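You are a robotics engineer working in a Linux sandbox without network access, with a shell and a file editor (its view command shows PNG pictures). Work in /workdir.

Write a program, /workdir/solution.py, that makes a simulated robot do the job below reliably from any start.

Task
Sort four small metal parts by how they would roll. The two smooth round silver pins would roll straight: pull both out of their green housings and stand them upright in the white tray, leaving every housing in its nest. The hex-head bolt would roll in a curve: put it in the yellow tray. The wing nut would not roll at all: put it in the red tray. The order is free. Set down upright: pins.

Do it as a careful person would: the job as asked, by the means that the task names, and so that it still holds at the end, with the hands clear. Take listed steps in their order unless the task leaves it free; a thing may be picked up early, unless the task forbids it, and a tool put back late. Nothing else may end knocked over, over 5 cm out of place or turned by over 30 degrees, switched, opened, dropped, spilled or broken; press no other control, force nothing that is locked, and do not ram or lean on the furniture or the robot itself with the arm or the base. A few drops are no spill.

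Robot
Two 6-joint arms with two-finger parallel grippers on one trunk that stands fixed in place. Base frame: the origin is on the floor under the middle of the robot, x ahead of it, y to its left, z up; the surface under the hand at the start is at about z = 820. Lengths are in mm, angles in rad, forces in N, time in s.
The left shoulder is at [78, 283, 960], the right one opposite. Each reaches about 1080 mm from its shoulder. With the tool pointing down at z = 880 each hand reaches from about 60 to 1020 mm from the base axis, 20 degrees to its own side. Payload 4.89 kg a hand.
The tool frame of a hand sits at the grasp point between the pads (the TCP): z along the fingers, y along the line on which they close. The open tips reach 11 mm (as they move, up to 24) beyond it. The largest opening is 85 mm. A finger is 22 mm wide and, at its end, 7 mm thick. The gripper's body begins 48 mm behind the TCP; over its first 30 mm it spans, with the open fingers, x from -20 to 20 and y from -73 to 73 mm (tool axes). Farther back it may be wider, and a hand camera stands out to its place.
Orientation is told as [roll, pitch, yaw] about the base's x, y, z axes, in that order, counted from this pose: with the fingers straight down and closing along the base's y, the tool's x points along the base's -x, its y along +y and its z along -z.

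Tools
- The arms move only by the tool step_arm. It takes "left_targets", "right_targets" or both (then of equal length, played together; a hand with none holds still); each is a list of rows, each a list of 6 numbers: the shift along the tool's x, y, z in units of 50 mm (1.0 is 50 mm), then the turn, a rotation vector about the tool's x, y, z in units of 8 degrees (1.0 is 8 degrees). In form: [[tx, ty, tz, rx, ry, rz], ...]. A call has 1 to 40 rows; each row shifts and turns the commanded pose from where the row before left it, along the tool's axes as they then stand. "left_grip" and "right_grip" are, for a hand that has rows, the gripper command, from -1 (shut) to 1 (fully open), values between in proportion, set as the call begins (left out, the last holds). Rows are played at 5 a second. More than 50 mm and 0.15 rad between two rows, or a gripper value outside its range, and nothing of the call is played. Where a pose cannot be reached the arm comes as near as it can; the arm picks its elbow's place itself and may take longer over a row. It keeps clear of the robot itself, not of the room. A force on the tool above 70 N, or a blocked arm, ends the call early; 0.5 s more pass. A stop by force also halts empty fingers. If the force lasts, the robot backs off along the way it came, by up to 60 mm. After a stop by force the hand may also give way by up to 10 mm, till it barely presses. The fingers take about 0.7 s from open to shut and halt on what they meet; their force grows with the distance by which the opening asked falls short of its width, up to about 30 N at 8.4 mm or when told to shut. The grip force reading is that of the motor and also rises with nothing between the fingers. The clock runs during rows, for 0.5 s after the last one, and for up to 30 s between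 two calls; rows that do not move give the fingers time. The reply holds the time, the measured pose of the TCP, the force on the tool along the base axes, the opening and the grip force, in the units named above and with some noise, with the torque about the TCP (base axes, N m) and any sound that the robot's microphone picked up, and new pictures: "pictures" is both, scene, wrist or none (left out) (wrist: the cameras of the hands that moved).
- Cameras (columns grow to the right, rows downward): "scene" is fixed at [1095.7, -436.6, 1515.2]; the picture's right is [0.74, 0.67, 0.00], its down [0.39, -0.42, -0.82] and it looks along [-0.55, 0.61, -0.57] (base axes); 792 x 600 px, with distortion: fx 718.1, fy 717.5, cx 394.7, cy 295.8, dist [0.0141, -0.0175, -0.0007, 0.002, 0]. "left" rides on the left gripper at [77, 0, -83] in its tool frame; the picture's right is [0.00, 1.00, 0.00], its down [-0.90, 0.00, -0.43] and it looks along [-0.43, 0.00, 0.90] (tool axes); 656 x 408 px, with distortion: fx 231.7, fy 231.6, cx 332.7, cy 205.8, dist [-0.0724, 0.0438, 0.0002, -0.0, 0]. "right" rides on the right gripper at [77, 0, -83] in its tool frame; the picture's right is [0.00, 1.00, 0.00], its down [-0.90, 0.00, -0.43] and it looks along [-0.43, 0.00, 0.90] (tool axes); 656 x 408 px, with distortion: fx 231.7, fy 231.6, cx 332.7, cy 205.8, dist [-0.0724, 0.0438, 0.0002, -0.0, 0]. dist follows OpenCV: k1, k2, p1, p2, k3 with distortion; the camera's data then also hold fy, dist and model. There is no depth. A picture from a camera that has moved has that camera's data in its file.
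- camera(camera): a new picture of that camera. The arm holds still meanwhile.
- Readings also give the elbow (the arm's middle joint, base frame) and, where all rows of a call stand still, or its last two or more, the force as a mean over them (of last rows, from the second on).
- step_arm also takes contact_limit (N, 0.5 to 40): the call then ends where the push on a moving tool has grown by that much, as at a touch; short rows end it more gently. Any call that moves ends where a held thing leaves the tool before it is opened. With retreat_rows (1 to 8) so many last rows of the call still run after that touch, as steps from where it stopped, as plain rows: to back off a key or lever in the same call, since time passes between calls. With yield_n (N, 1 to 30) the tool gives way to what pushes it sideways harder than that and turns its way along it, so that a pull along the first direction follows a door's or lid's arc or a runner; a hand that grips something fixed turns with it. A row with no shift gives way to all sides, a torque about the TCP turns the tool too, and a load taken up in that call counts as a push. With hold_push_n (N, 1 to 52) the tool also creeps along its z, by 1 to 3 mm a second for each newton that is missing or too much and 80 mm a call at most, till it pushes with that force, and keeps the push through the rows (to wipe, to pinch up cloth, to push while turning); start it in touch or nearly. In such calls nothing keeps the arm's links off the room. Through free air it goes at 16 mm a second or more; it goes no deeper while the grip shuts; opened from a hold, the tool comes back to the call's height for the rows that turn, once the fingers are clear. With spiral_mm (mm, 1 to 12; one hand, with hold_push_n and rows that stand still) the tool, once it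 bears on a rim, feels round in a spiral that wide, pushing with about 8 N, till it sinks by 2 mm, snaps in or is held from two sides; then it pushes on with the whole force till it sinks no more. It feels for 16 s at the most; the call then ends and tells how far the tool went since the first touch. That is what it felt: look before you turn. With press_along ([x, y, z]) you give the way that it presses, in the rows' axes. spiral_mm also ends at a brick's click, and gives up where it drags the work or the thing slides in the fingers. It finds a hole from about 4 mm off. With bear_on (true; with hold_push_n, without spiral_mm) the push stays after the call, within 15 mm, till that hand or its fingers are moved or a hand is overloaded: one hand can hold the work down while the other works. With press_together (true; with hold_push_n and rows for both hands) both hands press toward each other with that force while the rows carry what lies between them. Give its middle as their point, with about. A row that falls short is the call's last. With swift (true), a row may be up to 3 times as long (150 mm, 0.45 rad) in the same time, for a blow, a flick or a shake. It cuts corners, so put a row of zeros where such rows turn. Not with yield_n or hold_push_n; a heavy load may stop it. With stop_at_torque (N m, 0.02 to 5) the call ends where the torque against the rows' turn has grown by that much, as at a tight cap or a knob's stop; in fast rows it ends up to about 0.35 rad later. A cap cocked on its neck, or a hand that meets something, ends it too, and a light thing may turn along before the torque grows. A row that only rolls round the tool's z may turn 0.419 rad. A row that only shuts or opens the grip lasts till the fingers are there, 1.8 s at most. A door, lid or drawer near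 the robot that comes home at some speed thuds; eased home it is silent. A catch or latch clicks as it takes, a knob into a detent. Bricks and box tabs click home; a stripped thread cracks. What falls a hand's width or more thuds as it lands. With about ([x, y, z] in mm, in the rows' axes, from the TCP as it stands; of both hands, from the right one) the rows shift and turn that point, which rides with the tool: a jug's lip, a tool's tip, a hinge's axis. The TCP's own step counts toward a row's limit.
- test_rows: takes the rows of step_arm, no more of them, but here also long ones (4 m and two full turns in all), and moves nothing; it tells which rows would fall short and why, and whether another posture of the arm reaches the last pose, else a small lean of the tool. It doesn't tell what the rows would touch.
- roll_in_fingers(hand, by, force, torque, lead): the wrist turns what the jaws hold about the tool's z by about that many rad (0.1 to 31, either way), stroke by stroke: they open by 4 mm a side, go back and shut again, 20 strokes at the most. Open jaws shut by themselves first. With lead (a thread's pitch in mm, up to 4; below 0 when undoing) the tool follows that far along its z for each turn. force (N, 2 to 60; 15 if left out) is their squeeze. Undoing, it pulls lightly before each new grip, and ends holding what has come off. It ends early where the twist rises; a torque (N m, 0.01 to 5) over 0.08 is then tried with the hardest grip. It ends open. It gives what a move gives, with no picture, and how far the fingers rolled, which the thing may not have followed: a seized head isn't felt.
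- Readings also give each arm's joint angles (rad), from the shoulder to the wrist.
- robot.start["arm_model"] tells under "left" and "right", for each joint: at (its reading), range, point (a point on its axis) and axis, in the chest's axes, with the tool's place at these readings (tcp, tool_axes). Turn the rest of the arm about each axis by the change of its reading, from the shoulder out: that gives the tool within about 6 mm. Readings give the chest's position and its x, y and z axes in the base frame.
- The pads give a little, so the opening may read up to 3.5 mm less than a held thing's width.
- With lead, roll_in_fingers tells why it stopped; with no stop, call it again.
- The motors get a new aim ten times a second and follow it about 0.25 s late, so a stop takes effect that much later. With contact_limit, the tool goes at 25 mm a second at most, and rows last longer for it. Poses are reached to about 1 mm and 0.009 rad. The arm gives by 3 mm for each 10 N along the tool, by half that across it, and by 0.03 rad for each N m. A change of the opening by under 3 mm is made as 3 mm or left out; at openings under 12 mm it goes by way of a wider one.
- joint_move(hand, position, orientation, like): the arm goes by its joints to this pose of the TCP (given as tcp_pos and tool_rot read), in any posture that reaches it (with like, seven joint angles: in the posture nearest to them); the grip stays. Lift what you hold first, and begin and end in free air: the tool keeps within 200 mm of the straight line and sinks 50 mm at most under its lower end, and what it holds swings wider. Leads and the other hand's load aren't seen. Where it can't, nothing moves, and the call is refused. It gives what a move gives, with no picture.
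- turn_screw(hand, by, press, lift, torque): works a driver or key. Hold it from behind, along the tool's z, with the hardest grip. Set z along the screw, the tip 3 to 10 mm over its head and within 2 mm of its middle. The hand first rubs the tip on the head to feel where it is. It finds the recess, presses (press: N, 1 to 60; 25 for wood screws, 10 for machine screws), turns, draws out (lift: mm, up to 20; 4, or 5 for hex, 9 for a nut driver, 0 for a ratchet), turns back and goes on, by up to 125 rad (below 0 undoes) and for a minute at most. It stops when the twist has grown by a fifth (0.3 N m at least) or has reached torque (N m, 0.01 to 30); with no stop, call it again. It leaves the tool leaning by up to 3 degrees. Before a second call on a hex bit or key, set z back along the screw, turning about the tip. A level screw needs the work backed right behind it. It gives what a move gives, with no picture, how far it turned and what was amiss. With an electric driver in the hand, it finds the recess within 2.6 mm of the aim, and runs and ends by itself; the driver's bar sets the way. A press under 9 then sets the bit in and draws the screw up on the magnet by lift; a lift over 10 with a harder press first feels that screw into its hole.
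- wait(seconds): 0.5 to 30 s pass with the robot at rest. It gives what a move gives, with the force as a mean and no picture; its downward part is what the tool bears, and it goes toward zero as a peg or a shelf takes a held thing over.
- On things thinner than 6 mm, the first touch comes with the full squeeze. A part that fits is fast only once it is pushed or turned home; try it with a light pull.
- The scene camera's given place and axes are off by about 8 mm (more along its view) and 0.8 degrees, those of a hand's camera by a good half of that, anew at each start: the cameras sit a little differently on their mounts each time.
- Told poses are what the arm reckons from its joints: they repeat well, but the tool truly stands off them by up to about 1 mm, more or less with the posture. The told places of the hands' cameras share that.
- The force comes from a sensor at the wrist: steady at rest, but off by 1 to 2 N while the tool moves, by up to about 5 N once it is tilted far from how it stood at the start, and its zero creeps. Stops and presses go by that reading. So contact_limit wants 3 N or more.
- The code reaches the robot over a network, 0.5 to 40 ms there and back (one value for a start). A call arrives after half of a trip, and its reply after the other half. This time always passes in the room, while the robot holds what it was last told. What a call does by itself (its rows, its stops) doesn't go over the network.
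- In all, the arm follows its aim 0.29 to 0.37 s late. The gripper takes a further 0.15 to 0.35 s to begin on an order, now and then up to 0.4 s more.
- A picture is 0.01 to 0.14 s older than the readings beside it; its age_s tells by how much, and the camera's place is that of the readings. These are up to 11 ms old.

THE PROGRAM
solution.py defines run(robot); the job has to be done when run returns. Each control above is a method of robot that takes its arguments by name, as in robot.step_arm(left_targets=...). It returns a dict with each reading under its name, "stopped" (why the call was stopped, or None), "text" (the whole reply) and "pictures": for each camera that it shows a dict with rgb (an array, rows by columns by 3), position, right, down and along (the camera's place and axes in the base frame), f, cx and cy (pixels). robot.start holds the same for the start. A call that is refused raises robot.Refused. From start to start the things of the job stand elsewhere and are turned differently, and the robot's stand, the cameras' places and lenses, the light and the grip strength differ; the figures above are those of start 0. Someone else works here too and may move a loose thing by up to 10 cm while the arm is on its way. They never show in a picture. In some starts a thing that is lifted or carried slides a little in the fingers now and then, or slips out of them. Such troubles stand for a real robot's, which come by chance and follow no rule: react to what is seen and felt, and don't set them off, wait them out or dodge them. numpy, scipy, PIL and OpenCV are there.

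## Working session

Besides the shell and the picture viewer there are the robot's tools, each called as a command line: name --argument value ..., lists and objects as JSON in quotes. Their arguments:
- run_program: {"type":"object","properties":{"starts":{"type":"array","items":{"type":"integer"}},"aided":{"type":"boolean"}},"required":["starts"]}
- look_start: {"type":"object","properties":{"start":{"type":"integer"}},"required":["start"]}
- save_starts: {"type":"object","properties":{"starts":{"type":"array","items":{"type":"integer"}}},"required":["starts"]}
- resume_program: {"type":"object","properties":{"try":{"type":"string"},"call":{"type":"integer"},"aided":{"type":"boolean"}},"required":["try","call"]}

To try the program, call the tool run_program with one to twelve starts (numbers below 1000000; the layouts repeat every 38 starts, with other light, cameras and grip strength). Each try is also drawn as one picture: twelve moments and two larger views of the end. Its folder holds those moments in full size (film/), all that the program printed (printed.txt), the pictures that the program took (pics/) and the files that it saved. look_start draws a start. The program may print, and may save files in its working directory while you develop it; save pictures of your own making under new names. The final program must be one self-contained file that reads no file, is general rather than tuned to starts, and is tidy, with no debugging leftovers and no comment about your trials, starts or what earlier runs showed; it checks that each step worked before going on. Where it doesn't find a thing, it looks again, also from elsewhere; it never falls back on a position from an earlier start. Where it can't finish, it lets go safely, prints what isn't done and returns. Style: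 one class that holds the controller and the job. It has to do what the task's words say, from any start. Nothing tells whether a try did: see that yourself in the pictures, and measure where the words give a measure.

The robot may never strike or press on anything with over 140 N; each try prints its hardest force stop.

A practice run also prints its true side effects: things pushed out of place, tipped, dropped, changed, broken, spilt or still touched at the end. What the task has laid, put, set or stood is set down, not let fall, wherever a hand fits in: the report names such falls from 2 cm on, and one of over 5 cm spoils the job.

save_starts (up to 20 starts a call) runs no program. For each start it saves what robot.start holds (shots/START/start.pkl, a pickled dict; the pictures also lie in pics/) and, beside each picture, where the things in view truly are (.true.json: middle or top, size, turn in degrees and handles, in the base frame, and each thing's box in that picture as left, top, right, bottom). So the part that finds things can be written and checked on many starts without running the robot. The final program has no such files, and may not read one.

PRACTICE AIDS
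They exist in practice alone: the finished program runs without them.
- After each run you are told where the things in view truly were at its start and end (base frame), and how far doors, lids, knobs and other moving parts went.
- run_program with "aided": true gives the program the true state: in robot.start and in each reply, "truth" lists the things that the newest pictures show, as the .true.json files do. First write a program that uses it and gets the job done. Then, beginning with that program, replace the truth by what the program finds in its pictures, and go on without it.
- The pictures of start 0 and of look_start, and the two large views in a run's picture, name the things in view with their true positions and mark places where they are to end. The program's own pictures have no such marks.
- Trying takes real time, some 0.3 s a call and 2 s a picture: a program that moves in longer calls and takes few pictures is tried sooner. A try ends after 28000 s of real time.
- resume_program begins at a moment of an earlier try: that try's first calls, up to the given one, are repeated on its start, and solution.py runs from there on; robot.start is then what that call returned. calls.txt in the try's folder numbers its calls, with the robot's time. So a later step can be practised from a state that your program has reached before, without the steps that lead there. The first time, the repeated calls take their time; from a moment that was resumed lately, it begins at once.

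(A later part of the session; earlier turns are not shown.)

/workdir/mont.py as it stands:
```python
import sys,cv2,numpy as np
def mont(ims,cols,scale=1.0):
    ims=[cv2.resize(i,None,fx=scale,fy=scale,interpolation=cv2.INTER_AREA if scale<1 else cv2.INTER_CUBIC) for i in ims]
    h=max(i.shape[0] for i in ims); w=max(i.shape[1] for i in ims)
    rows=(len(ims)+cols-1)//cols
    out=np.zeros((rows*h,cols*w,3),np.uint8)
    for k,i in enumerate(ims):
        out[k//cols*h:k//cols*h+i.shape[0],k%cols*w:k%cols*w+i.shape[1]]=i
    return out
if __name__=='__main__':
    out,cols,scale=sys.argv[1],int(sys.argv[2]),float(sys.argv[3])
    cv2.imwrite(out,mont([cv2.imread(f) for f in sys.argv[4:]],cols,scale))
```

View /workdir/v/m1.png

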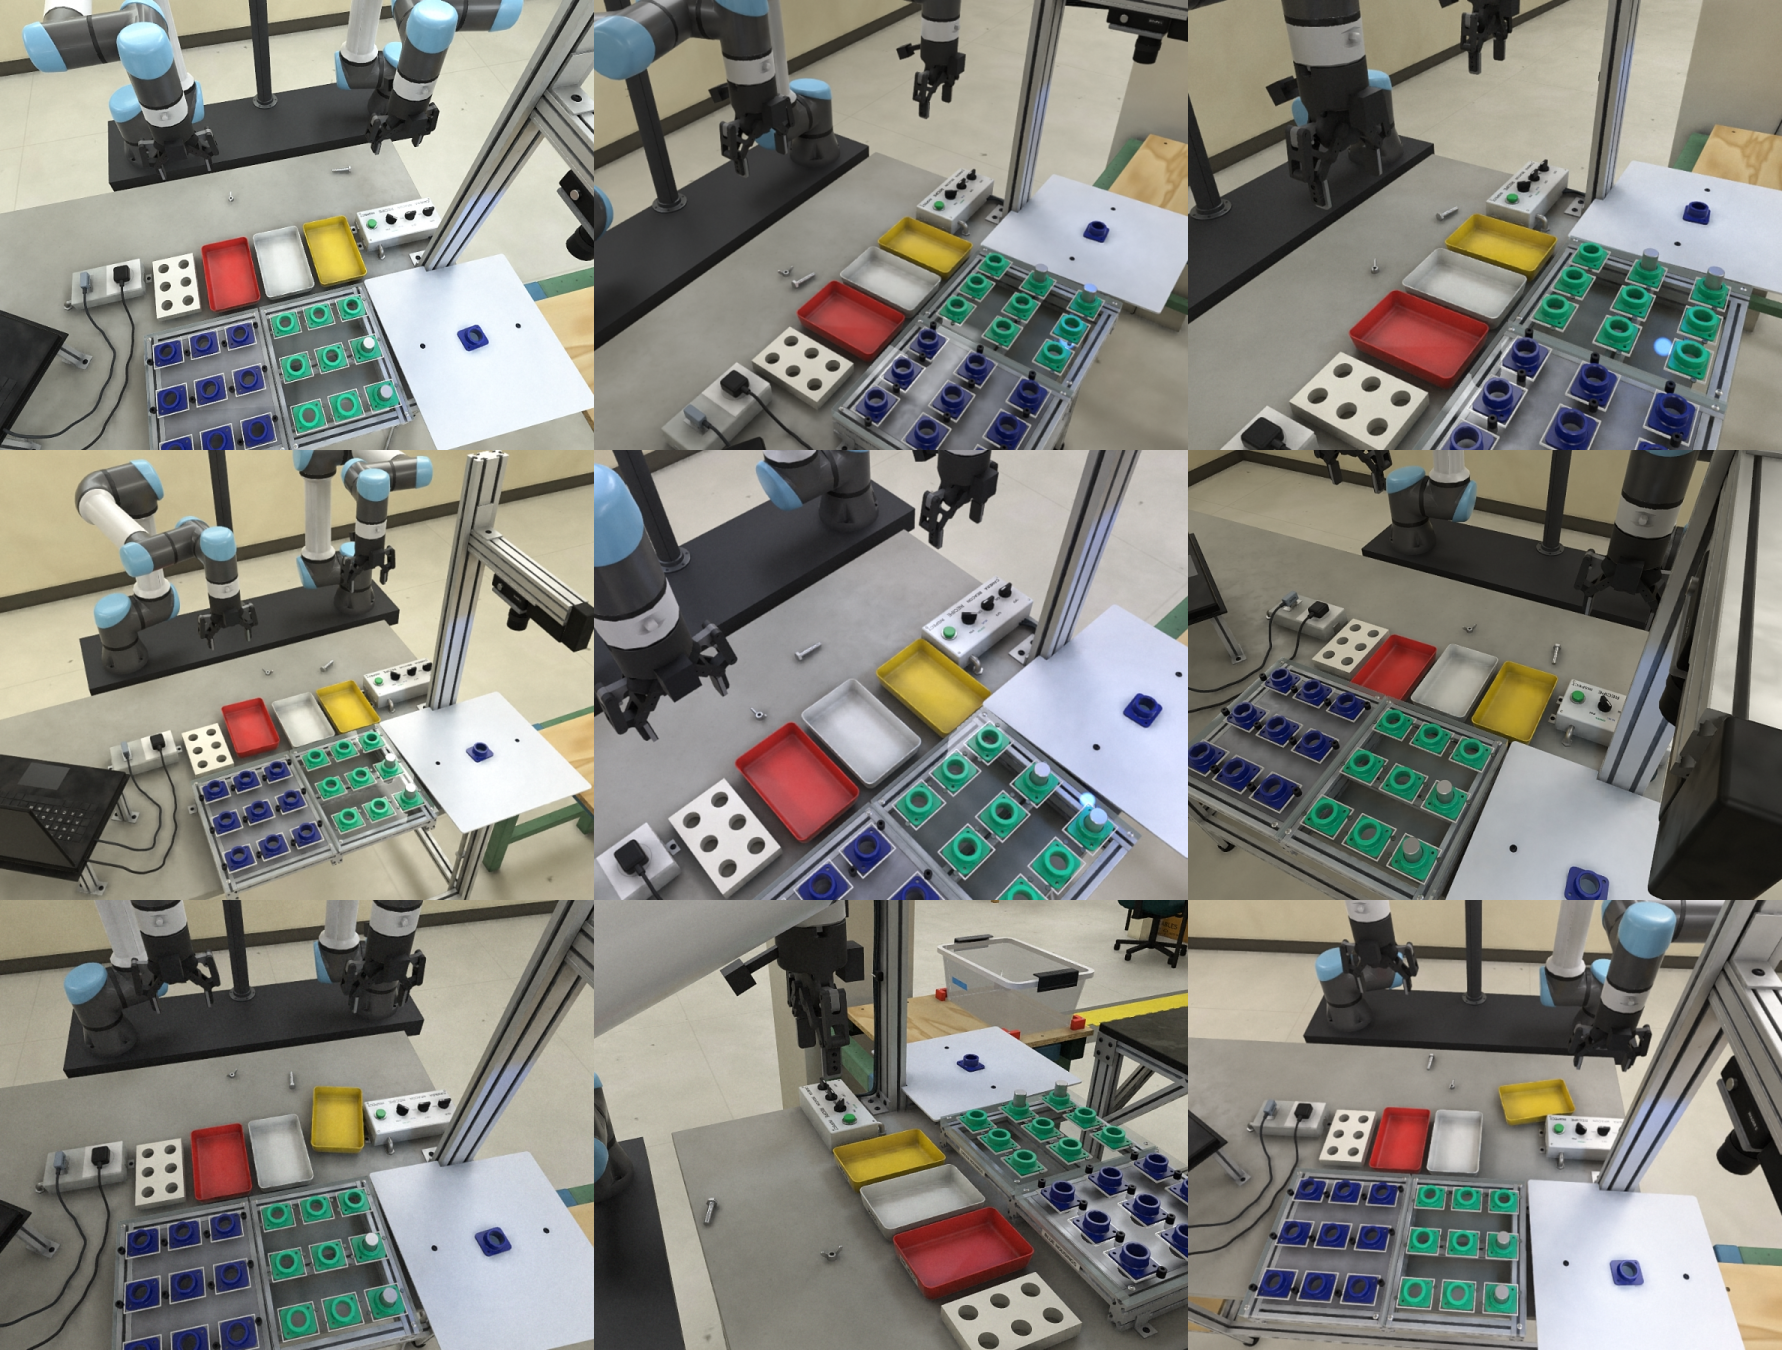

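View /workdir/v/m2.png

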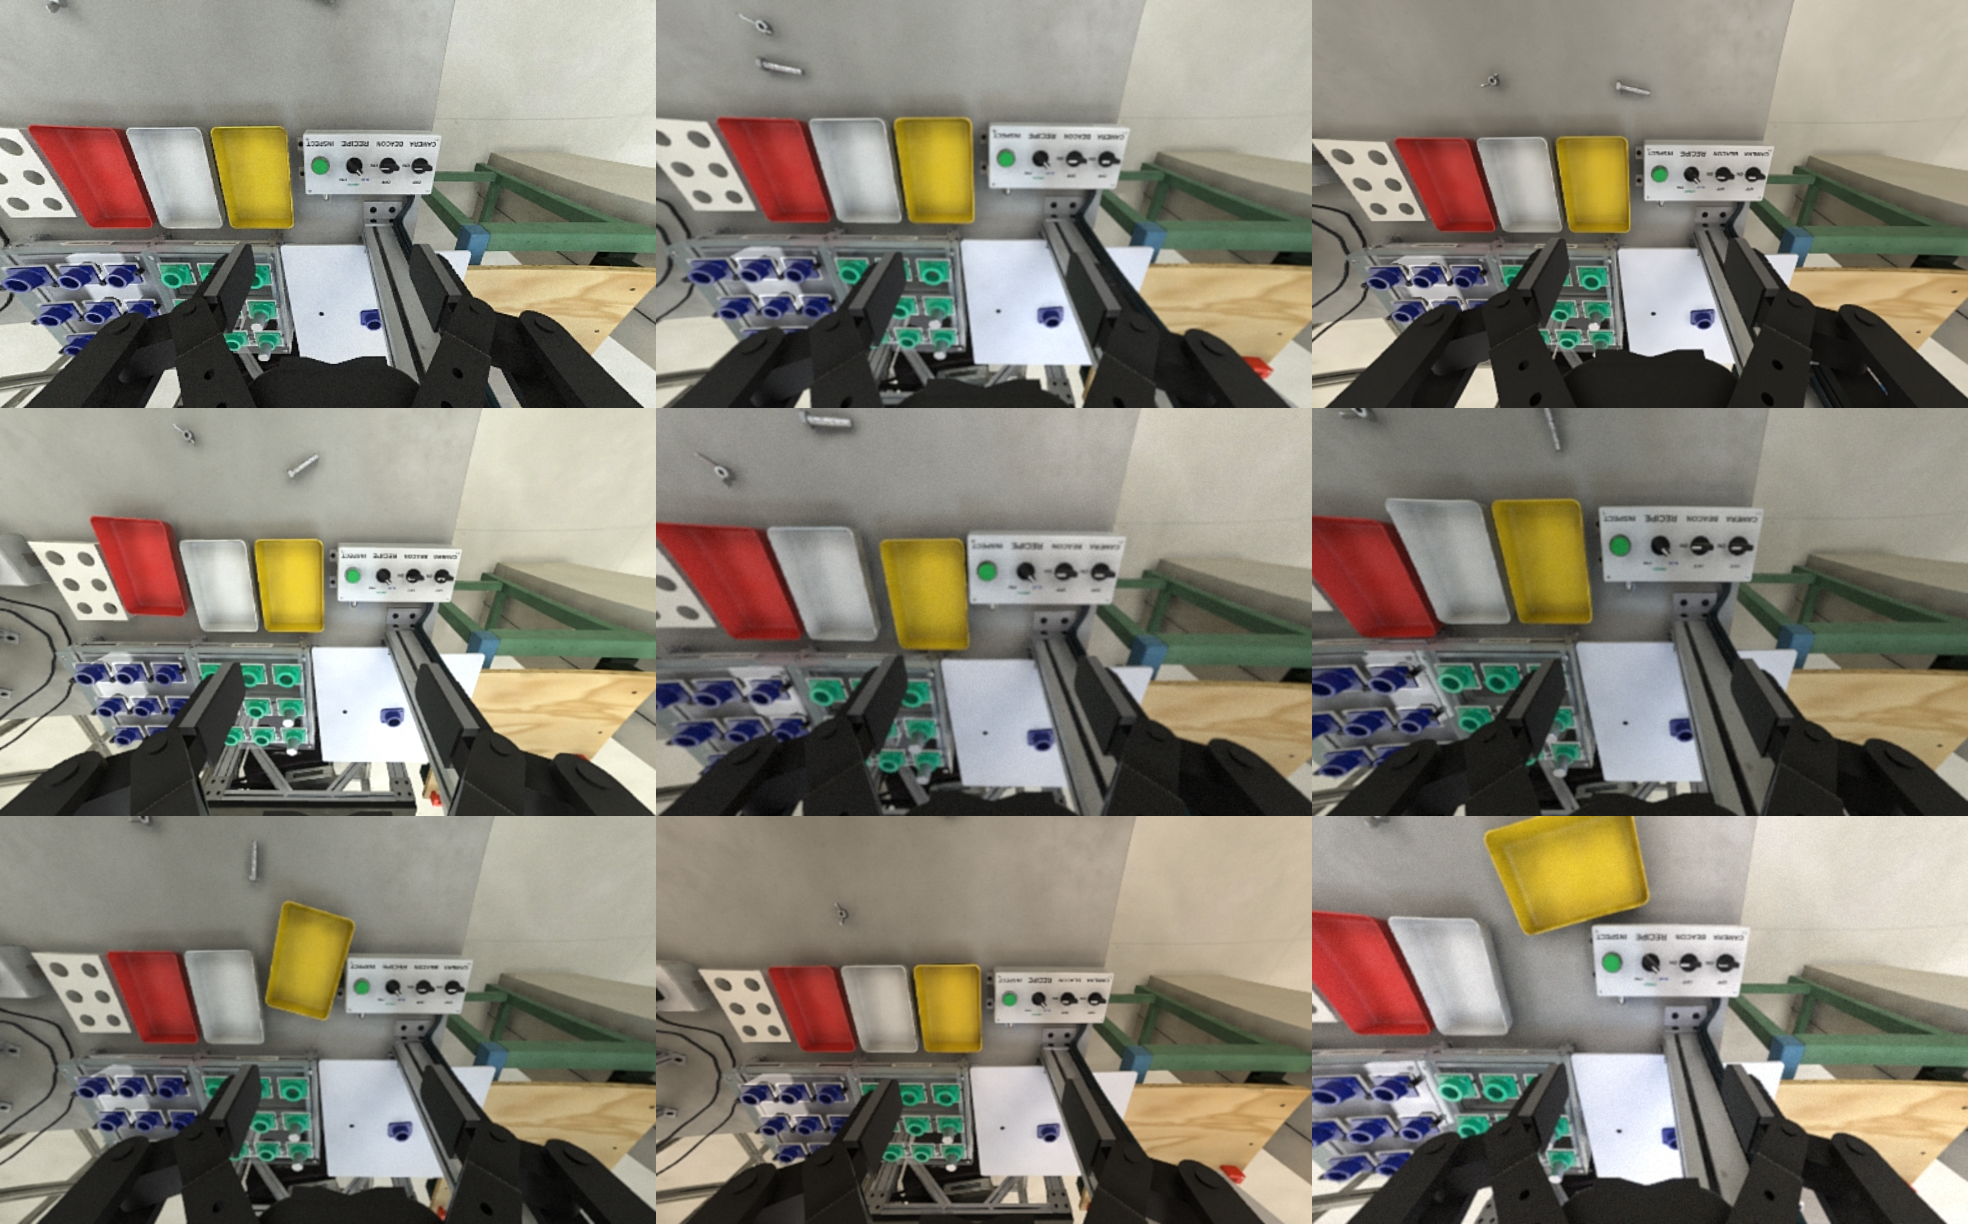

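```bash
cd /workdir; python3 mont.py v/m1.png 2 1.25 shots/{5,9,37,1}/pics/000_scene.png; python3 - <<'E'
import pickle,numpy as np
for s in range(38):
    st=pickle.load(open(f'/workdir/shots/{s}/start.pkl','rb'))
    o=[]
    for h in ('left','right'):
        p=st['pictures'][h]; R=np.array(st['arm_model'][h]['tool_axes']); 
        o.append((np.round(R@(p['position']-np.array(st[h+'_tcp_pos'])),0).tolist(),np.round(R@p['along'],2).tolist(),p['f'],p['rgb'].shape[:2]))
    print(s,o[0],o[1][:1],st['pictures']['scene']['f'],st['pictures']['scene']['rgb'].shape[:2], st['left_joint angles'][4:], st['arm_model']['left']['point'][0])
E
```

```text
0 ([77.0, -0.0, -84.0], [-0.43, -0.0, 0.9], 231.7, (408, 656)) ([77.0, 0.0, -82.0],) 718.1 (600, 792) [1.353, 1.571, -0.129] [60.0, 420.0, 0.0]
1 ([77.0, 0.0, -84.0], [-0.43, 0.0, 0.9], 231.7, (408, 656)) ([77.0, -0.0, -82.0],) 547.5 (600, 792) [1.548, 1.571, 0.215] [60.0, 420.0, 0.0]
2 ([77.0, 0.0, -83.0], [-0.43, -0.0, 0.9], 231.7, (408, 656)) ([77.0, -0.0, -82.0],) 810.2 (600, 792) [1.539, 1.571, 0.005] [60.0, 420.0, 0.0]
3 ([77.0, -0.0, -84.0], [-0.43, -0.0, 0.9], 231.7, (408, 656)) ([77.0, 0.0, -82.0],) 698.1 (600, 792) [1.531, 1.573, -0.066] [60.0, 420.0, 0.0]
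4 ([77.0, -0.0, -84.0], [-0.43, -0.0, 0.9], 231.7, (408, 656)) ([77.0, 0.0, -82.0],) 726.3 (600, 792) [1.506, 1.571, 0.106] [60.0, 420.0, 0.0]
5 ([77.0, 0.0, -84.0], [-0.43, 0.0, 0.9], 231.7, (408, 656)) ([77.0, -0.0, -82.0],) 810.2 (600, 792) [1.412, 1.571, 0.133] [60.0, 420.0, 0.0]
6 ([77.0, 0.0, -84.0], [-0.43, 0.0, 0.9], 231.7, (408, 656)) ([77.0, 0.0, -82.0],) 773.0 (600, 792) [1.635, 1.571, 0.038] [60.0, 420.0, 0.0]
7 ([77.0, -0.0, -83.0], [-0.43, 0.0, 0.9], 231.7, (408, 656)) ([77.0, 0.0, -82.0],) 559.1 (600, 792) [1.648, 1.571, -0.122] [60.0, 420.0, 0.0]
8 ([77.0, -0.0, -84.0], [-0.43, -0.0, 0.9], 231.7, (408, 656)) ([77.0, 0.0, -81.0],) 594.5 (600, 792) [1.63, 1.571, -0.021] [60.0, 420.0, 0.0]
9 ([77.0, -0.0, -84.0], [-0.43, -0.0, 0.9], 231.7, (408, 656)) ([77.0, 0.0, -81.0],) 721.0 (600, 792) [1.625, 1.569, 0.099] [60.0, 420.0, 0.0]
10 ([77.0, 0.0, -84.0], [-0.43, 0.0, 0.9], 231.7, (408, 656)) ([77.0, 0.0, -82.0],) 591.7 (600, 792) [1.587, 1.573, 0.175] [60.0, 420.0, 0.0]
11 ([77.0, 0.0, -84.0], [-0.43, -0.0, 0.9], 231.7, (408, 656)) ([77.0, -0.0, -82.0],) 654.7 (600, 792) [1.539, 1.571, -0.023] [60.0, 420.0, 0.0]
12 ([77.0, -0.0, -83.0], [-0.43, 0.0, 0.9], 231.7, (408, 656)) ([77.0, 0.0, -82.0],) 584.2 (600, 792) [1.651, 1.571, -0.155] [60.0, 420.0, 0.0]
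13 ([76.0, 0.0, -84.0], [-0.43, -0.0, 0.9], 231.7, (408, 656)) ([77.0, -0.0, -82.0],) 706.8 (600, 792) [1.597, 1.571, -0.18] [60.0, 420.0, 0.0]
14 ([77.0, -0.0, -84.0], [-0.43, 0.0, 0.9], 231.7, (408, 656)) ([77.0, 0.0, -82.0],) 623.4 (600, 792) [1.634, 1.571, -0.089] [60.0, 420.0, 0.0]
15 ([77.0, -0.0, -84.0], [-0.43, -0.0, 0.9], 231.7, (408, 656)) ([77.0, -0.0, -82.0],) 555.8 (600, 792) [1.614, 1.571, 0.115] [60.0, 420.0, 0.0]
16 ([77.0, 0.0, -84.0], [-0.43, -0.0, 0.9], 231.7, (408, 656)) ([77.0, 0.0, -81.0],) 564.8 (600, 792) [1.461, 1.571, 0.148] [60.0, 420.0, 0.0]
17 ([77.0, 0.0, -84.0], [-0.43, 0.0, 0.9], 231.7, (408, 656)) ([77.0, -0.0, -82.0],) 618.3 (600, 792) [1.573, 1.571, -0.051] [60.0, 420.0, 0.0]
18 ([77.0, 0.0, -84.0], [-0.43, 0.0, 0.9], 231.7, (408, 656)) ([77.0, 0.0, -82.0],) 567.7 (600, 792) [1.548, 1.571, -0.197] [60.0, 420.0, 0.0]
19 ([77.0, -0.0, -83.0], [-0.43, -0.0, 0.9], 231.7, (408, 656)) ([77.0, -0.0, -82.0],) 618.5 (600, 792) [1.567, 1.571, -0.304] [60.0, 420.0, 0.0]
20 ([77.0, 0.0, -84.0], [-0.43, -0.0, 0.9], 231.7, (408, 656)) ([77.0, -0.0, -82.0],) 562.0 (600, 792) [1.424, 1.571, 0.183] [60.0, 420.0, 0.0]
21 ([77.0, -0.0, -84.0], [-0.43, 0.0, 0.9], 231.7, (408, 656)) ([76.0, 0.0, -81.0],) 810.2 (600, 792) [1.41, 1.571, 0.04] [60.0, 420.0, 0.0]
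22 ([77.0, -0.0, -83.0], [-0.43, 0.0, 0.9], 231.7, (408, 656)) ([77.0, 0.0, -82.0],) 692.6 (600, 792) [1.646, 1.571, -0.138] [60.0, 420.0, 0.0]
23 ([77.0, 0.0, -83.0], [-0.43, -0.0, 0.9], 231.7, (408, 656)) ([77.0, 0.0, -82.0],) 599.7 (600, 792) [1.391, 1.569, 0.134] [60.0, 420.0, 0.0]
24 ([77.0, -0.0, -84.0], [-0.43, -0.0, 0.9], 231.7, (408, 656)) ([77.0, 0.0, -82.0],) 646.3 (600, 792) [1.395, 1.571, 0.052] [60.0, 420.0, 0.0]
25 ([77.0, 0.0, -83.0], [-0.43, 0.0, 0.9], 231.7, (408, 656)) ([77.0, 0.0, -82.0],) 508.7 (600, 792) [1.511, 1.571, -0.103] [60.0, 420.0, 0.0]
26 ([77.0, 0.0, -84.0], [-0.43, 0.0, 0.9], 231.7, (408, 656)) ([77.0, -0.0, -82.0],) 536.8 (600, 792) [1.569, 1.573, 0.176] [60.0, 420.0, 0.0]
27 ([77.0, -0.0, -84.0], [-0.43, 0.0, 0.9], 231.7, (408, 656)) ([77.0, -0.0, -82.0],) 642.2 (600, 792) [1.644, 1.571, -0.168] [60.0, 420.0, 0.0]
28 ([77.0, 0.0, -84.0], [-0.43, 0.0, 0.9], 231.7, (408, 656)) ([77.0, -0.0, -82.0],) 764.1 (600, 792) [1.56, 1.571, -0.037] [60.0, 420.0, 0.0]
29 ([77.0, -0.0, -84.0], [-0.43, -0.0, 0.9], 231.7, (408, 656)) ([77.0, -0.0, -82.0],) 741.5 (600, 792) [1.627, 1.571, 0.168] [60.0, 420.0, 0.0]
30 ([77.0, -0.0, -84.0], [-0.43, 0.0, 0.9], 231.7, (408, 656)) ([77.0, 0.0, -82.0],) 538.5 (600, 792) [1.628, 1.571, -0.045] [60.0, 420.0, 0.0]
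31 ([77.0, -0.0, -84.0], [-0.43, -0.0, 0.9], 231.7, (408, 656)) ([77.0, 0.0, -82.0],) 494.0 (600, 792) [1.56, 1.571, 0.089] [60.0, 420.0, 0.0]
32 ([77.0, -0.0, -84.0], [-0.43, -0.0, 0.9], 231.7, (408, 656)) ([77.0, 0.0, -82.0],) 560.5 (600, 792) [1.609, 1.569, -0.063] [60.0, 420.0, 0.0]
33 ([77.0, -0.0, -84.0], [-0.43, -0.0, 0.9], 231.7, (408, 656)) ([77.0, -0.0, -82.0],) 749.8 (600, 792) [1.478, 1.571, -0.017] [60.0, 420.0, 0.0]
34 ([77.0, -0.0, -84.0], [-0.43, 0.0, 0.9], 231.7, (408, 656)) ([77.0, 0.0, -82.0],) 554.7 (600, 792) [1.456, 1.571, -0.028] [60.0, 420.0, 0.0]
35 ([77.0, 0.0, -84.0], [-0.43, 0.0, 0.9], 231.7, (408, 656)) ([77.0, -0.0, -82.0],) 521.8 (600, 792) [1.545, 1.571, -0.236] [60.0, 420.0, 0.0]
36 ([77.0, 0.0, -84.0], [-0.43, 0.0, 0.9], 231.7, (408, 656)) ([76.0, -0.0, -82.0],) 533.9 (600, 792) [1.408, 1.571, 0.176] [60.0, 420.0, 0.0]
37 ([77.0, 0.0, -84.0], [-0.43, -0.0, 0.9], 231.7, (408, 656)) ([77.0, 0.0, -82.0],) 778.0 (600, 792) [1.527, 1.571, 0.182] [60.0, 420.0, 0.0]
```

View /workdir/v/m1.png

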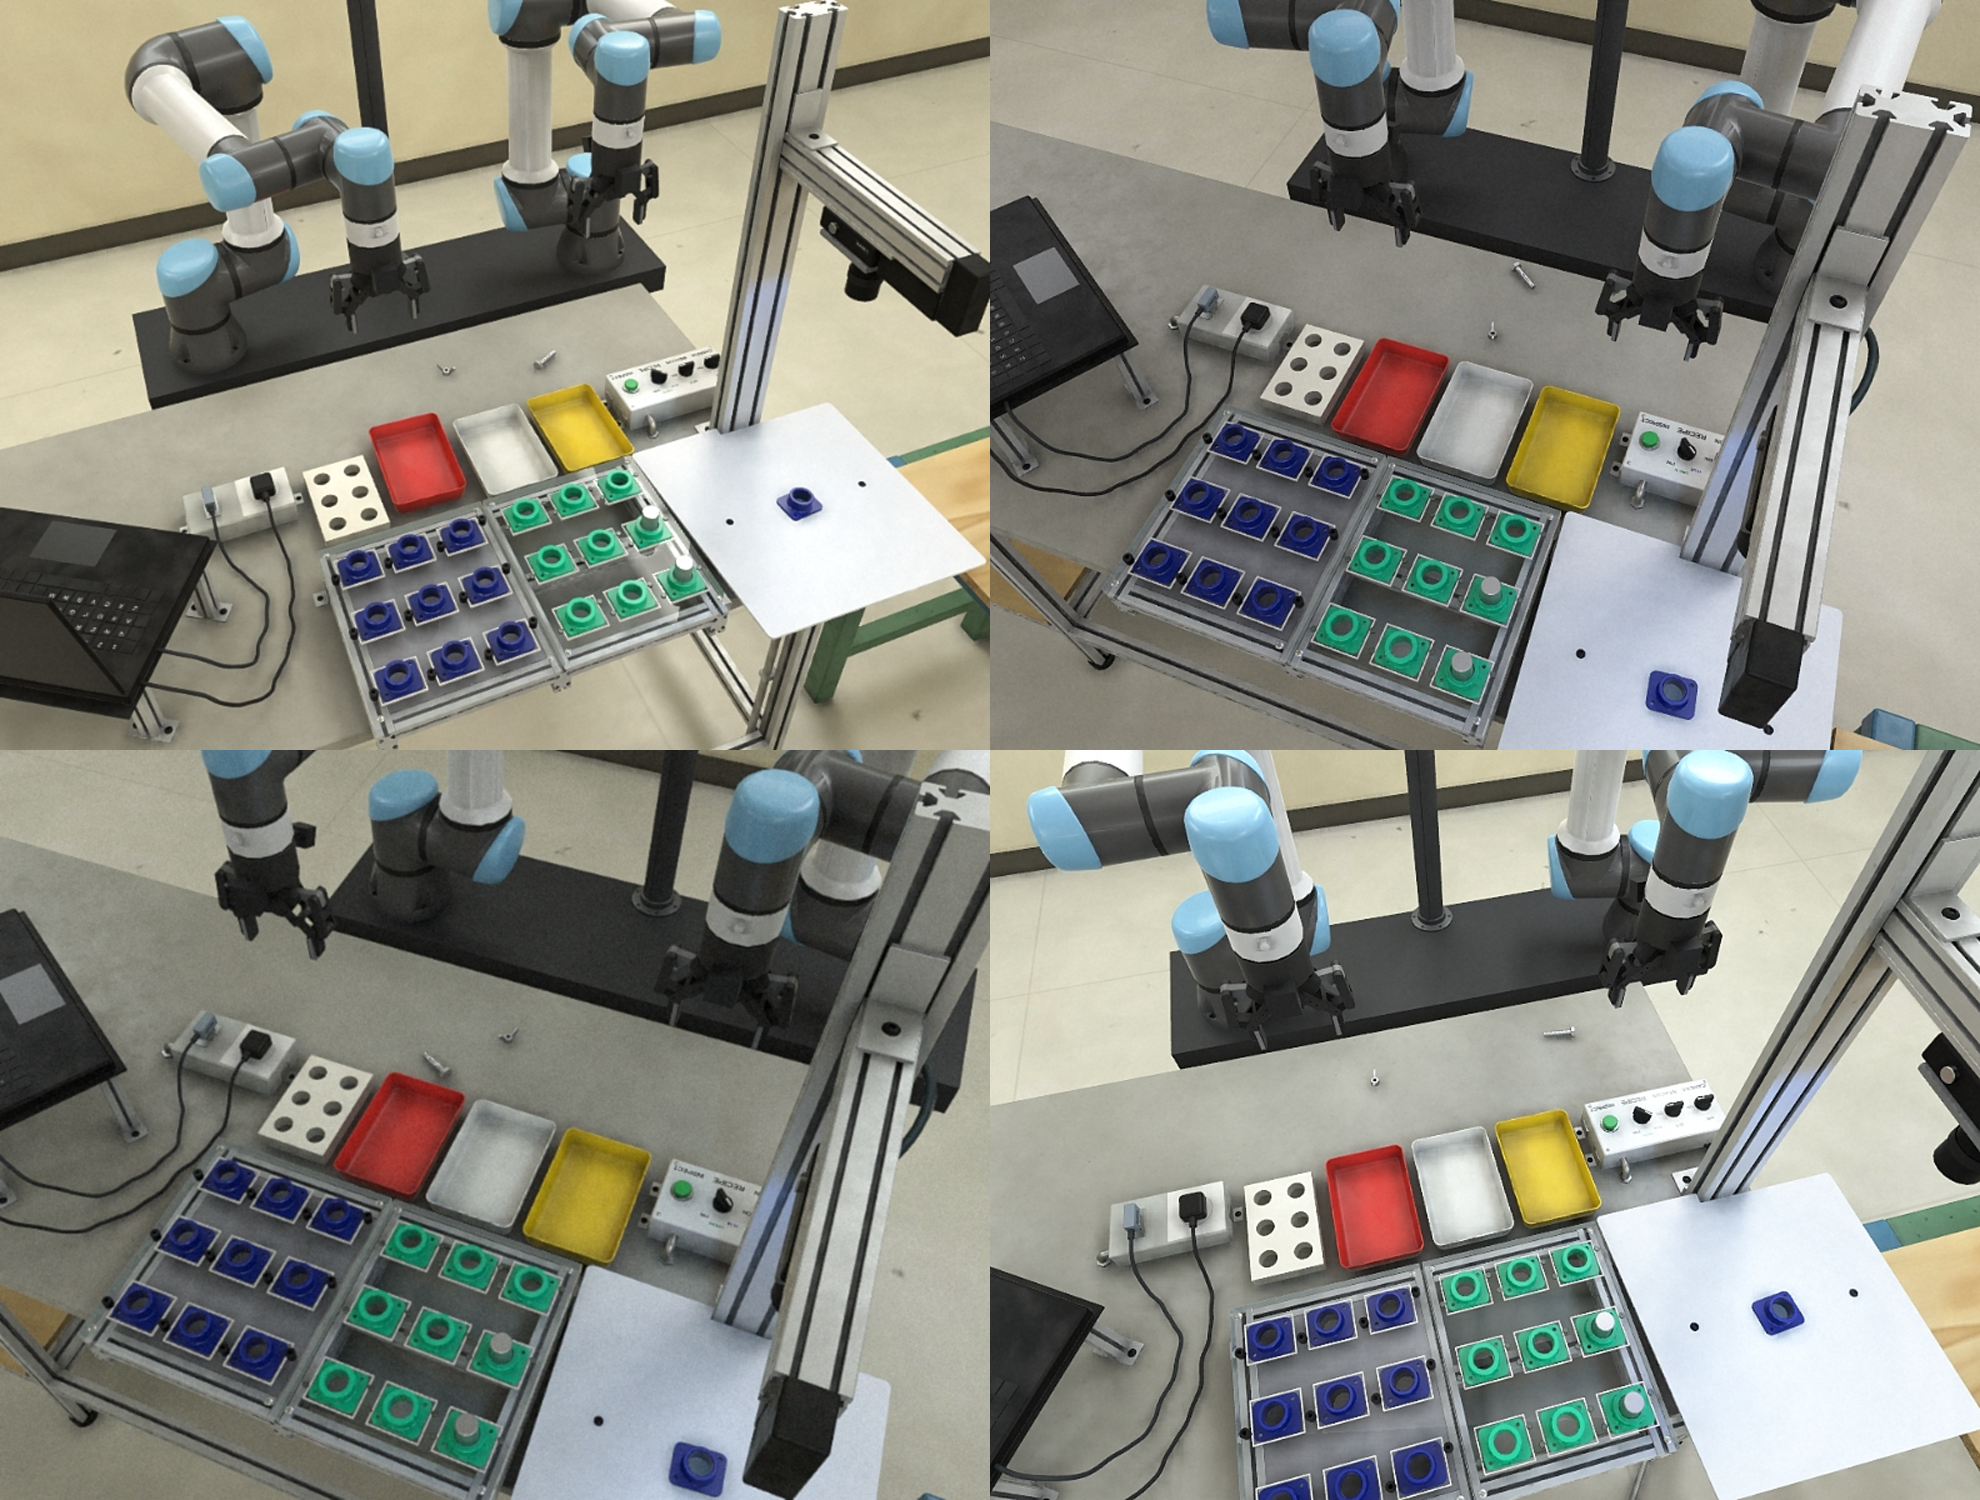

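```bash
cd /workdir; cat > lib.py <<'E'
import pickle,json,cv2,numpy as np
from scipy.spatial.transform import Rotation as Rot
def load(s): return pickle.load(open(f'/workdir/shots/{s}/start.pkl','rb'))
def truth(s):
    T={}
    for c in ('scene','left','right'):
        for t in json.load(open(f'/workdir/shots/{s}/pics/000_{c}.true.json'))['things']:
            if 'centre' in t: T[(t['name'],tuple(t['centre']))]=t
    return list(T.values())
def K(p): return np.array([[p['f'],0,p['cx']],[0,p['fy'],p['cy']],[0,0,1.]])
def RC(p): return np.array([p['right'],p['down'],p['along']],float)
def ray(p,uv):
    n=cv2.undistortPoints(np.array(uv,float).reshape(-1,1,2),K(p),np.array(p['dist'],float)).reshape(-1,2)
    d=np.c_[n,np.ones(len(n))]@RC(p); return d/np.linalg.norm(d,axis=1,keepdims=True)
def onz(p,uv,z):
    d=ray(p,uv); o=np.array(p['position']); return o+d*((z-o[2])/d[:,2:])
def proj(p,X):
    X=(np.array(X,float).reshape(-1,3)-p['position'])@RC(p).T
    return cv2.projectPoints(X,np.zeros(3),np.zeros(3),K(p),np.array(p['dist'],float))[0].reshape(-1,2)
def tri(os,ds):
    A=sum(np.eye(3)-np.outer(d,d) for d in ds); b=sum((np.eye(3)-np.outer(d,d))@o for o,d in zip(os,ds)); return np.linalg.solve(A,b)
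E
python3 - <<'E'
from lib import *
a=load(5)['pictures']['scene']; b=load(9)['pictures']['scene']
def T(pa,pb):
    pa=np.array(pa)/1.25; pb=(np.array(pb)-[990,0])/1.25
    return tri([a['position'],b['position']],[ray(a,pa)[0],ray(b,pb)[0]])
c=T((813,9),(1915,110)); print('top',c)
print(onz(b,(np.array([(1860,86),(1972,105),(1968,137),(1858,114)])-[990,0])/1.25,c[2]))
print('bracket bolt',T((814,136),(1838,301)))
print('plate hole',T((729,521),(1580,653)))
print('boom end',T((968,258),(1778,628)))
print('post foot', onz(b,(np.array([(1682,562),(1735,575)])-[990,0])/1.25,887), onz(a,np.array([(720,434),(750,427),(716,425)])/1.25,887))
print('lens',onz(a,np.array([(860,298)])/1.25,1250))
E
```

```text
top [ 728.9380103   391.37342579 1599.64081802]
[[ 702.47883304  352.80966072 1599.64081802]
 [ 699.44765596  428.75449807 1599.64081802]
 [ 737.6988275   427.14711701 1599.64081802]
 [ 736.36035239  354.68686753 1599.64081802]]
bracket bolt [ 781.11429104  390.19882963 1454.46759523]
plate hole [917.24775738 268.69169415 902.79295894]
boom end [1064.2723247   388.3614163  1448.12287391]
post foot [[731.30889607 355.46934952 887.        ]
 [726.21143888 424.57735691 887.        ]] [[756.64819573 367.74424192 887.        ]
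 [761.08628466 423.23032861 887.        ]
 [735.63214103 372.81537793 887.        ]]
lens [[ 894.46917457  440.27461658 1250.        ]]
```

```bash
cd /workdir; cat > kin.py <<'E'
from lib import *
class Arm:
    def __init__(s,st,h):
        m=st['arm_model'][h]; k=[0,1,3,4,5,6]; c=np.array([0,0,960.])
        s.q0=np.array(m['at'])[k]; s.rng=np.array(m['range'])[k]; s.P=np.array(m['point'])[k]+c; s.A=np.array(m['axis'])[k]; s.A/=np.linalg.norm(s.A,axis=1,keepdims=True)
        s.tcp=np.array(m['tcp'])+c; s.R=Rot.from_matrix(np.array(m['tool_axes']).T).as_matrix()
    def fk(s,q):
        R=np.eye(3); t=np.zeros(3); P=[];A=[]
        for p,a,d in zip(s.P,s.A,q-s.q0):
            P.append(R@p+t);A.append(R@a)
            r=cv2.Rodrigues(a*d)[0]; t=t+R@(p-r@p); R=R@r
        return R@s.tcp+t,R@s.R,np.array(P),np.array(A)
    def ik(s,p,R,q):
        q=q.copy()
        for i in range(60):
            t,Rt,P,A=s.fk(q); e=np.r_[p-t,300*cv2.Rodrigues(R@Rt.T)[0].ravel()]
            if np.linalg.norm(e)<0.3: return q
            J=np.r_[np.cross(A,t-P).T,300*A.T]
            dq=np.linalg.solve(J.T@J+100*np.eye(6),J.T@e); dq*=min(1,0.4/np.abs(dq).max()); q=q+dq
            q[2]=max(q[2],0.03)
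        return None
    def caps(s,q):
        t,R,P,A=s.fk(q); out=(P[3]-P[4]); out/=np.linalg.norm(out)
        C=[(P[1],P[2]-out*131,55),(P[2],P[2]-out*140,60),(P[2],P[3],42),(P[3]+out*20,P[4],42),(P[4],t-R[:,2]*242,44),(t-R[:,2]*262,t-R[:,2]*90,44)]
        return np.vstack([np.c_[np.linspace(a,b,25),np.full(25,r)] for a,b,r in C])
def boxd(S,lo,hi): return (np.linalg.norm(np.maximum(0,np.maximum(lo-S[:,:3],S[:,:3]-hi)),axis=1)-S[:,3]).min()
def toolR(az,tilt,flip=False):
    # z leans by tilt toward azimuth az
    z=np.array([np.sin(tilt)*np.cos(az),np.sin(tilt)*np.sin(az),-np.cos(tilt)]); y=np.array([-np.sin(az),np.cos(az),0])*(-1 if flip else 1)
    return np.c_[np.cross(y,z),y,z]
if __name__=='__main__':
    st=load(0)
    for dx,py in ((0,179),(50,179),(0,129),(0,29),(0,229)):
      for px in (871,972):
        for h in ('left','right'):
            a=Arm(st,h); print('pin',px+dx,py,h)
            for tilt in (0,15,25,35,45,55):
                row=[]
                for az in (-20,0,20,40,60,80,100):
                    q=a.ik(np.array([px+dx,py,940.]),toolR(np.radians(az),np.radians(tilt)),a.q0)
                    if q is None: row.append('      -       '); continue
                    S=a.caps(q); c=min(boxd(S,np.array([700+dx,py+221,800]),np.array([740+dx,py+301,1600])),boxd(S,np.array([700+dx,py+221,1280]),np.array([1070+dx,py+301,1460])))
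                    row.append('%4d e%.2f %4.1f'%(c,q[2],q[5]))
                if any('e' in r for r in row): print('  t%2d'%tilt,'|'.join(row))
E
python3 kin.py
```

```text
pin 871 179 left
  t 0   27 e0.70 -0.2|  27 e0.70  0.1|  28 e0.70  0.5|  28 e0.70  0.8|  28 e0.70  1.2|  28 e0.70  1.5|  28 e0.70  1.9
  t15    0 e1.08 -0.2|  19 e1.07  0.1|  39 e1.02  0.5|  57 e0.93  0.9|  73 e0.81  1.2|  75 e0.64  1.6|  72 e0.43  2.0
  t25  -11 e1.26 -0.2|  20 e1.24  0.1|  51 e1.17  0.5|  79 e1.05  0.9| 102 e0.86  1.3| 104 e0.60  1.7|      -       
  t35   -6 e1.41 -0.2|  26 e1.38  0.1|  64 e1.29  0.5| 102 e1.14  0.9| 128 e0.91  1.3| 131 e0.56  1.7|      -       
  t45    9 e1.51 -0.2|  37 e1.48  0.1|  79 e1.37  0.4| 122 e1.21  0.8| 152 e0.95  1.3| 153 e0.51  1.8|      -       
  t55   23 e1.58 -0.2|  47 e1.54  0.1|  93 e1.42  0.4| 141 e1.24  0.8| 172 e0.98  1.3| 172 e0.44  1.9|      -       
pin 871 179 right
  t35       -       | 177 e0.18  0.5| 208 e0.49  0.1| 226 e0.55 -0.2| 241 e0.46 -0.5|      -       |      -       
  t45       -       | 177 e0.48  0.4| 209 e0.70  0.1| 230 e0.76 -0.2| 249 e0.68 -0.5| 263 e0.41 -0.9|      -       
  t55       -       | 177 e0.59  0.4| 209 e0.81  0.1| 234 e0.87 -0.1| 256 e0.79 -0.4| 272 e0.56 -0.8|      -       
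pin 972 179 left
  t15    8 e0.45 -0.2|  24 e0.43  0.1|  39 e0.30  0.5|      -       |      -       |      -       |      -       
  t25    1 e0.78 -0.2|  28 e0.75  0.1|  53 e0.64  0.5|  73 e0.40  0.9|      -       |      -       |      -       
  t35   -6 e0.98 -0.2|  29 e0.95  0.1|  67 e0.83  0.5|  94 e0.60  0.8|      -       |      -       |      -       
  t45  -27 e1.11 -0.2|  24 e1.08  0.1|  80 e0.95  0.4| 113 e0.71  0.8| 130 e0.10  1.2|      -       |      -       
  t55  -38 e1.19 -0.2|  25 e1.16  0.1|  90 e1.02  0.4| 130 e0.77  0.7| 148 e0.25  1.2|      -       |      -       
pin 972 179 right
pin 921 179 left
  t 0   29 e0.16 -0.2|  29 e0.16  0.1|  29 e0.16  0.5|  29 e0.16  0.8|  29 e0.15  1.2|  29 e0.15  1.5|  29 e0.15  1.9
  t15    1 e0.83 -0.2|  20 e0.82  0.1|  39 e0.75  0.5|  57 e0.63  0.9|  74 e0.44  1.2|      -       |      -       
  t25  -10 e1.05 -0.2|  20 e1.03  0.1|  52 e0.95  0.5|  80 e0.79  0.9| 102 e0.54  1.3|      -       |      -       
  t35   -5 e1.21 -0.2|  27 e1.18  0.1|  65 e1.09  0.5| 102 e0.91  0.9| 131 e0.62  1.3|      -       |      -       
  t45   10 e1.33 -0.2|  38 e1.29  0.1|  81 e1.18  0.4| 123 e0.99  0.8| 156 e0.68  1.3|      -       |      -       
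  t55   23 e1.40 -0.2|  48 e1.36  0.1|  95 e1.23  0.4| 142 e1.03  0.7| 177 e0.72  1.3|      -       |      -       
pin 921 179 right
  t45       -       |      -       | 209 e0.31  0.1| 230 e0.40 -0.2| 249 e0.20 -0.5|      -       |      -       
  t55       -       |      -       | 209 e0.51  0.1| 234 e0.58 -0.2| 256 e0.44 -0.4|      -       |      -       
pin 1022 179 left
  t25    1 e0.35 -0.2|  29 e0.31  0.1|      -       |      -       |      -       |      -       |      -       
  t35   -6 e0.68 -0.2|  29 e0.65  0.1|  69 e0.47  0.4|      -       |      -       |      -       |      -       
  t45  -28 e0.86 -0.2|  24 e0.82  0.1|  81 e0.66  0.4| 116 e0.23  0.8|      -       |      -       |      -       
  t55  -38 e0.96 -0.2|  25 e0.92  0.1|  90 e0.74  0.3| 133 e0.36  0.7|      -       |      -       |      -       
pin 1022 179 right
pin 871 129 left
  t 0   16 e0.58 -0.2|  16 e0.58  0.2|  16 e0.58  0.5|  16 e0.58  0.9|  16 e0.58  1.2|  16 e0.58  1.6|  16 e0.58  1.9
  t15   -3 e1.01 -0.2|  15 e0.99  0.2|  35 e0.93  0.6|  54 e0.82  0.9|  61 e0.68  1.3|  62 e0.48  1.7|  58 e0.09  2.0
  t25  -16 e1.20 -0.2|  16 e1.17  0.2|  48 e1.08  0.6|  76 e0.94  0.9|  90 e0.73  1.3|  91 e0.39  1.7|      -       
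  t35  -18 e1.34 -0.2|  19 e1.31  0.2|  60 e1.20  0.5|  98 e1.04  0.9| 117 e0.78  1.4| 117 e0.29  1.8|      -       
  t45   -2 e1.45 -0.1|  28 e1.41  0.2|  75 e1.29  0.5| 119 e1.10  0.9| 141 e0.81  1.4| 139 e0.08  1.9|      -       
  t55   10 e1.52 -0.1|  38 e1.47  0.1|  89 e1.33  0.4| 138 e1.14  0.8| 160 e0.84  1.4|      -       |      -       
pin 871 129 right
  t25       -       | 178 e0.27  0.5| 208 e0.46  0.1| 221 e0.50 -0.2| 233 e0.39 -0.6|      -       |      -       
  t35  125 e0.16  0.8| 177 e0.59  0.4| 208 e0.74  0.1| 226 e0.77 -0.2| 241 e0.69 -0.6| 253 e0.44 -1.0|      -       
  t45  113 e0.41  0.8| 177 e0.74  0.4| 209 e0.90  0.1| 230 e0.93 -0.2| 249 e0.85 -0.5| 263 e0.64 -0.9|      -       
  t55  106 e0.50  0.7| 177 e0.82  0.4| 209 e0.98  0.1| 234 e1.02 -0.2| 256 e0.95 -0.5| 272 e0.75 -0.9| 282 e0.17 -1.4
pin 972 129 left
  t15   -4 e0.26 -0.2|  10 e0.20  0.2|      -       |      -       |      -       |      -       |      -       
  t25  -10 e0.68 -0.2|  16 e0.64  0.2|  40 e0.50  0.5|      -       |      -       |      -       |      -       
  t35  -16 e0.90 -0.2|  21 e0.86  0.2|  56 e0.72  0.5|  81 e0.41  0.9|      -       |      -       |      -       
  t45  -22 e1.05 -0.2|  23 e1.00  0.1|  70 e0.85  0.5| 100 e0.55  0.9|      -       |      -       |      -       
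  t55  -36 e1.13 -0.1|  23 e1.08  0.1|  82 e0.91  0.4| 117 e0.62  0.8|      -       |      -       |      -       
pin 972 129 right
  t45       -       |      -       |      -       | 275 e0.04 -0.2|      -       |      -       |      -       
  t55       -       |      -       | 243 e0.36  0.0| 276 e0.41 -0.2|      -       |      -       |      -       
pin 871 29 left
  t15  -10 e0.79 -0.1|   6 e0.75  0.3|  21 e0.65  0.7|  32 e0.49  1.0|  37 e0.14  1.4|      -       |      -       
  t25  -22 e1.02 -0.1|   9 e0.96  0.3|  41 e0.84  0.7|  58 e0.64  1.1|  66 e0.22  1.4|      -       |      -       
  t35  -32 e1.18 -0.0|  12 e1.12  0.3|  56 e0.98  0.7|  84 e0.75  1.1|  93 e0.27  1.5|      -       |      -       
  t45  -26 e1.29 -0.0|  17 e1.22  0.3|  69 e1.07  0.6| 106 e0.82  1.0| 116 e0.31  1.5|      -       |      -       
  t55  -13 e1.37 -0.0|  26 e1.28  0.2|  84 e1.11  0.5| 126 e0.86  1.0| 136 e0.33  1.6|      -       |      -       
pin 871 29 right
  t15  164 e0.38  0.7| 185 e0.53  0.4| 208 e0.60  0.0| 217 e0.59 -0.4| 225 e0.52 -0.7| 230 e0.34 -1.1|      -       
  t25  141 e0.64  0.7| 177 e0.80  0.4| 208 e0.87  0.0| 221 e0.87 -0.3| 233 e0.79 -0.7| 242 e0.61 -1.1| 248 e0.20 -1.5
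  t35  125 e0.80  0.7| 177 e0.97  0.4| 208 e1.05  0.0| 226 e1.05 -0.3| 241 e0.97 -0.7| 253 e0.79 -1.1| 261 e0.40 -1.5
  t45  113 e0.90  0.7| 177 e1.08  0.3| 208 e1.17  0.0| 230 e1.18 -0.3| 249 e1.10 -0.7| 263 e0.91 -1.1| 273 e0.51 -1.6
  t55  106 e0.95  0.6| 177 e1.14  0.3| 209 e1.25  0.0| 234 e1.26 -0.3| 255 e1.17 -0.6| 272 e0.99 -1.0| 282 e0.59 -1.6
pin 972 29 left
  t25  -33 e0.35 -0.1|  -7 e0.20  0.3|      -       |      -       |      -       |      -       |      -       
  t35  -36 e0.68 -0.1|   0 e0.58  0.3|  32 e0.29  0.6|      -       |      -       |      -       |      -       
  t45  -39 e0.85 -0.1|   8 e0.76  0.2|  48 e0.52  0.6|      -       |      -       |      -       |      -       
  t55  -40 e0.95 -0.1|  15 e0.85  0.2|  62 e0.61  0.5|      -       |      -       |      -       |      -       
pin 972 29 right
  t35       -       | 191 e0.27  0.3| 242 e0.46 -0.0| 274 e0.44 -0.4| 292 e0.13 -0.7|      -       |      -       
  t45       -       | 181 e0.55  0.3| 243 e0.69 -0.0| 275 e0.68 -0.3| 297 e0.50 -0.7|      -       |      -       
  t55  106 e0.25  0.5| 177 e0.66  0.2| 243 e0.80 -0.0| 276 e0.79 -0.3| 301 e0.64 -0.6| 322 e0.12 -1.1|      -       
pin 871 229 left
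  t 0   37 e0.78 -0.3|  37 e0.78  0.1|  37 e0.78  0.4|  37 e0.78  0.8|  37 e0.78  1.1|  37 e0.78  1.5|  37 e0.78  1.8
  t15    6 e1.14 -0.3|  25 e1.13  0.1|  44 e1.09  0.4|  61 e1.01  0.8|  75 e0.90  1.2|  87 e0.76  1.5|  85 e0.59  1.9
  t25   -3 e1.31 -0.3|  25 e1.30  0.1|  56 e1.24  0.4|  84 e1.13  0.8| 105 e0.97  1.2| 117 e0.74  1.6| 112 e0.42  2.0
  t35    6 e1.45 -0.3|  35 e1.44  0.1|  70 e1.36  0.4| 105 e1.22  0.8| 133 e1.02  1.2| 144 e0.73  1.6| 136 e0.09  2.0
  t45   22 e1.55 -0.3|  47 e1.53  0.1|  85 e1.44  0.4| 126 e1.29  0.8| 159 e1.07  1.2| 167 e0.70  1.7|      -       
  t55   36 e1.62 -0.2|  57 e1.59  0.1|  99 e1.49  0.3| 144 e1.33  0.7| 181 e1.10  1.2| 186 e0.68  1.8|      -       
pin 871 229 right
  t35       -       |      -       |      -       | 226 e0.08 -0.1|      -       |      -       |      -       
  t45       -       |      -       | 209 e0.40  0.2| 230 e0.52 -0.1| 249 e0.42 -0.4|      -       |      -       
  t55       -       | 177 e0.04  0.4| 209 e0.56  0.1| 234 e0.66 -0.1| 256 e0.58 -0.4| 272 e0.24 -0.7|      -       
pin 972 229 left
  t15   21 e0.56 -0.3|  37 e0.55  0.1|  53 e0.47  0.4|  66 e0.27  0.8|      -       |      -       |      -       
  t25   12 e0.84 -0.3|  39 e0.83  0.1|  65 e0.75  0.4|  87 e0.56  0.8| 100 e0.04  1.2|      -       |      -       
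  t35   -9 e1.03 -0.3|  29 e1.02  0.1|  75 e0.92  0.4| 107 e0.73  0.8| 124 e0.33  1.2|      -       |      -       
  t45  -26 e1.16 -0.3|  27 e1.14  0.1|  82 e1.04  0.4| 126 e0.83  0.7| 145 e0.45  1.2|      -       |      -       
  t55  -34 e1.24 -0.2|  27 e1.22  0.0|  91 e1.10  0.3| 142 e0.88  0.7| 163 e0.51  1.1|      -       |      -       
pin 972 229 right
```

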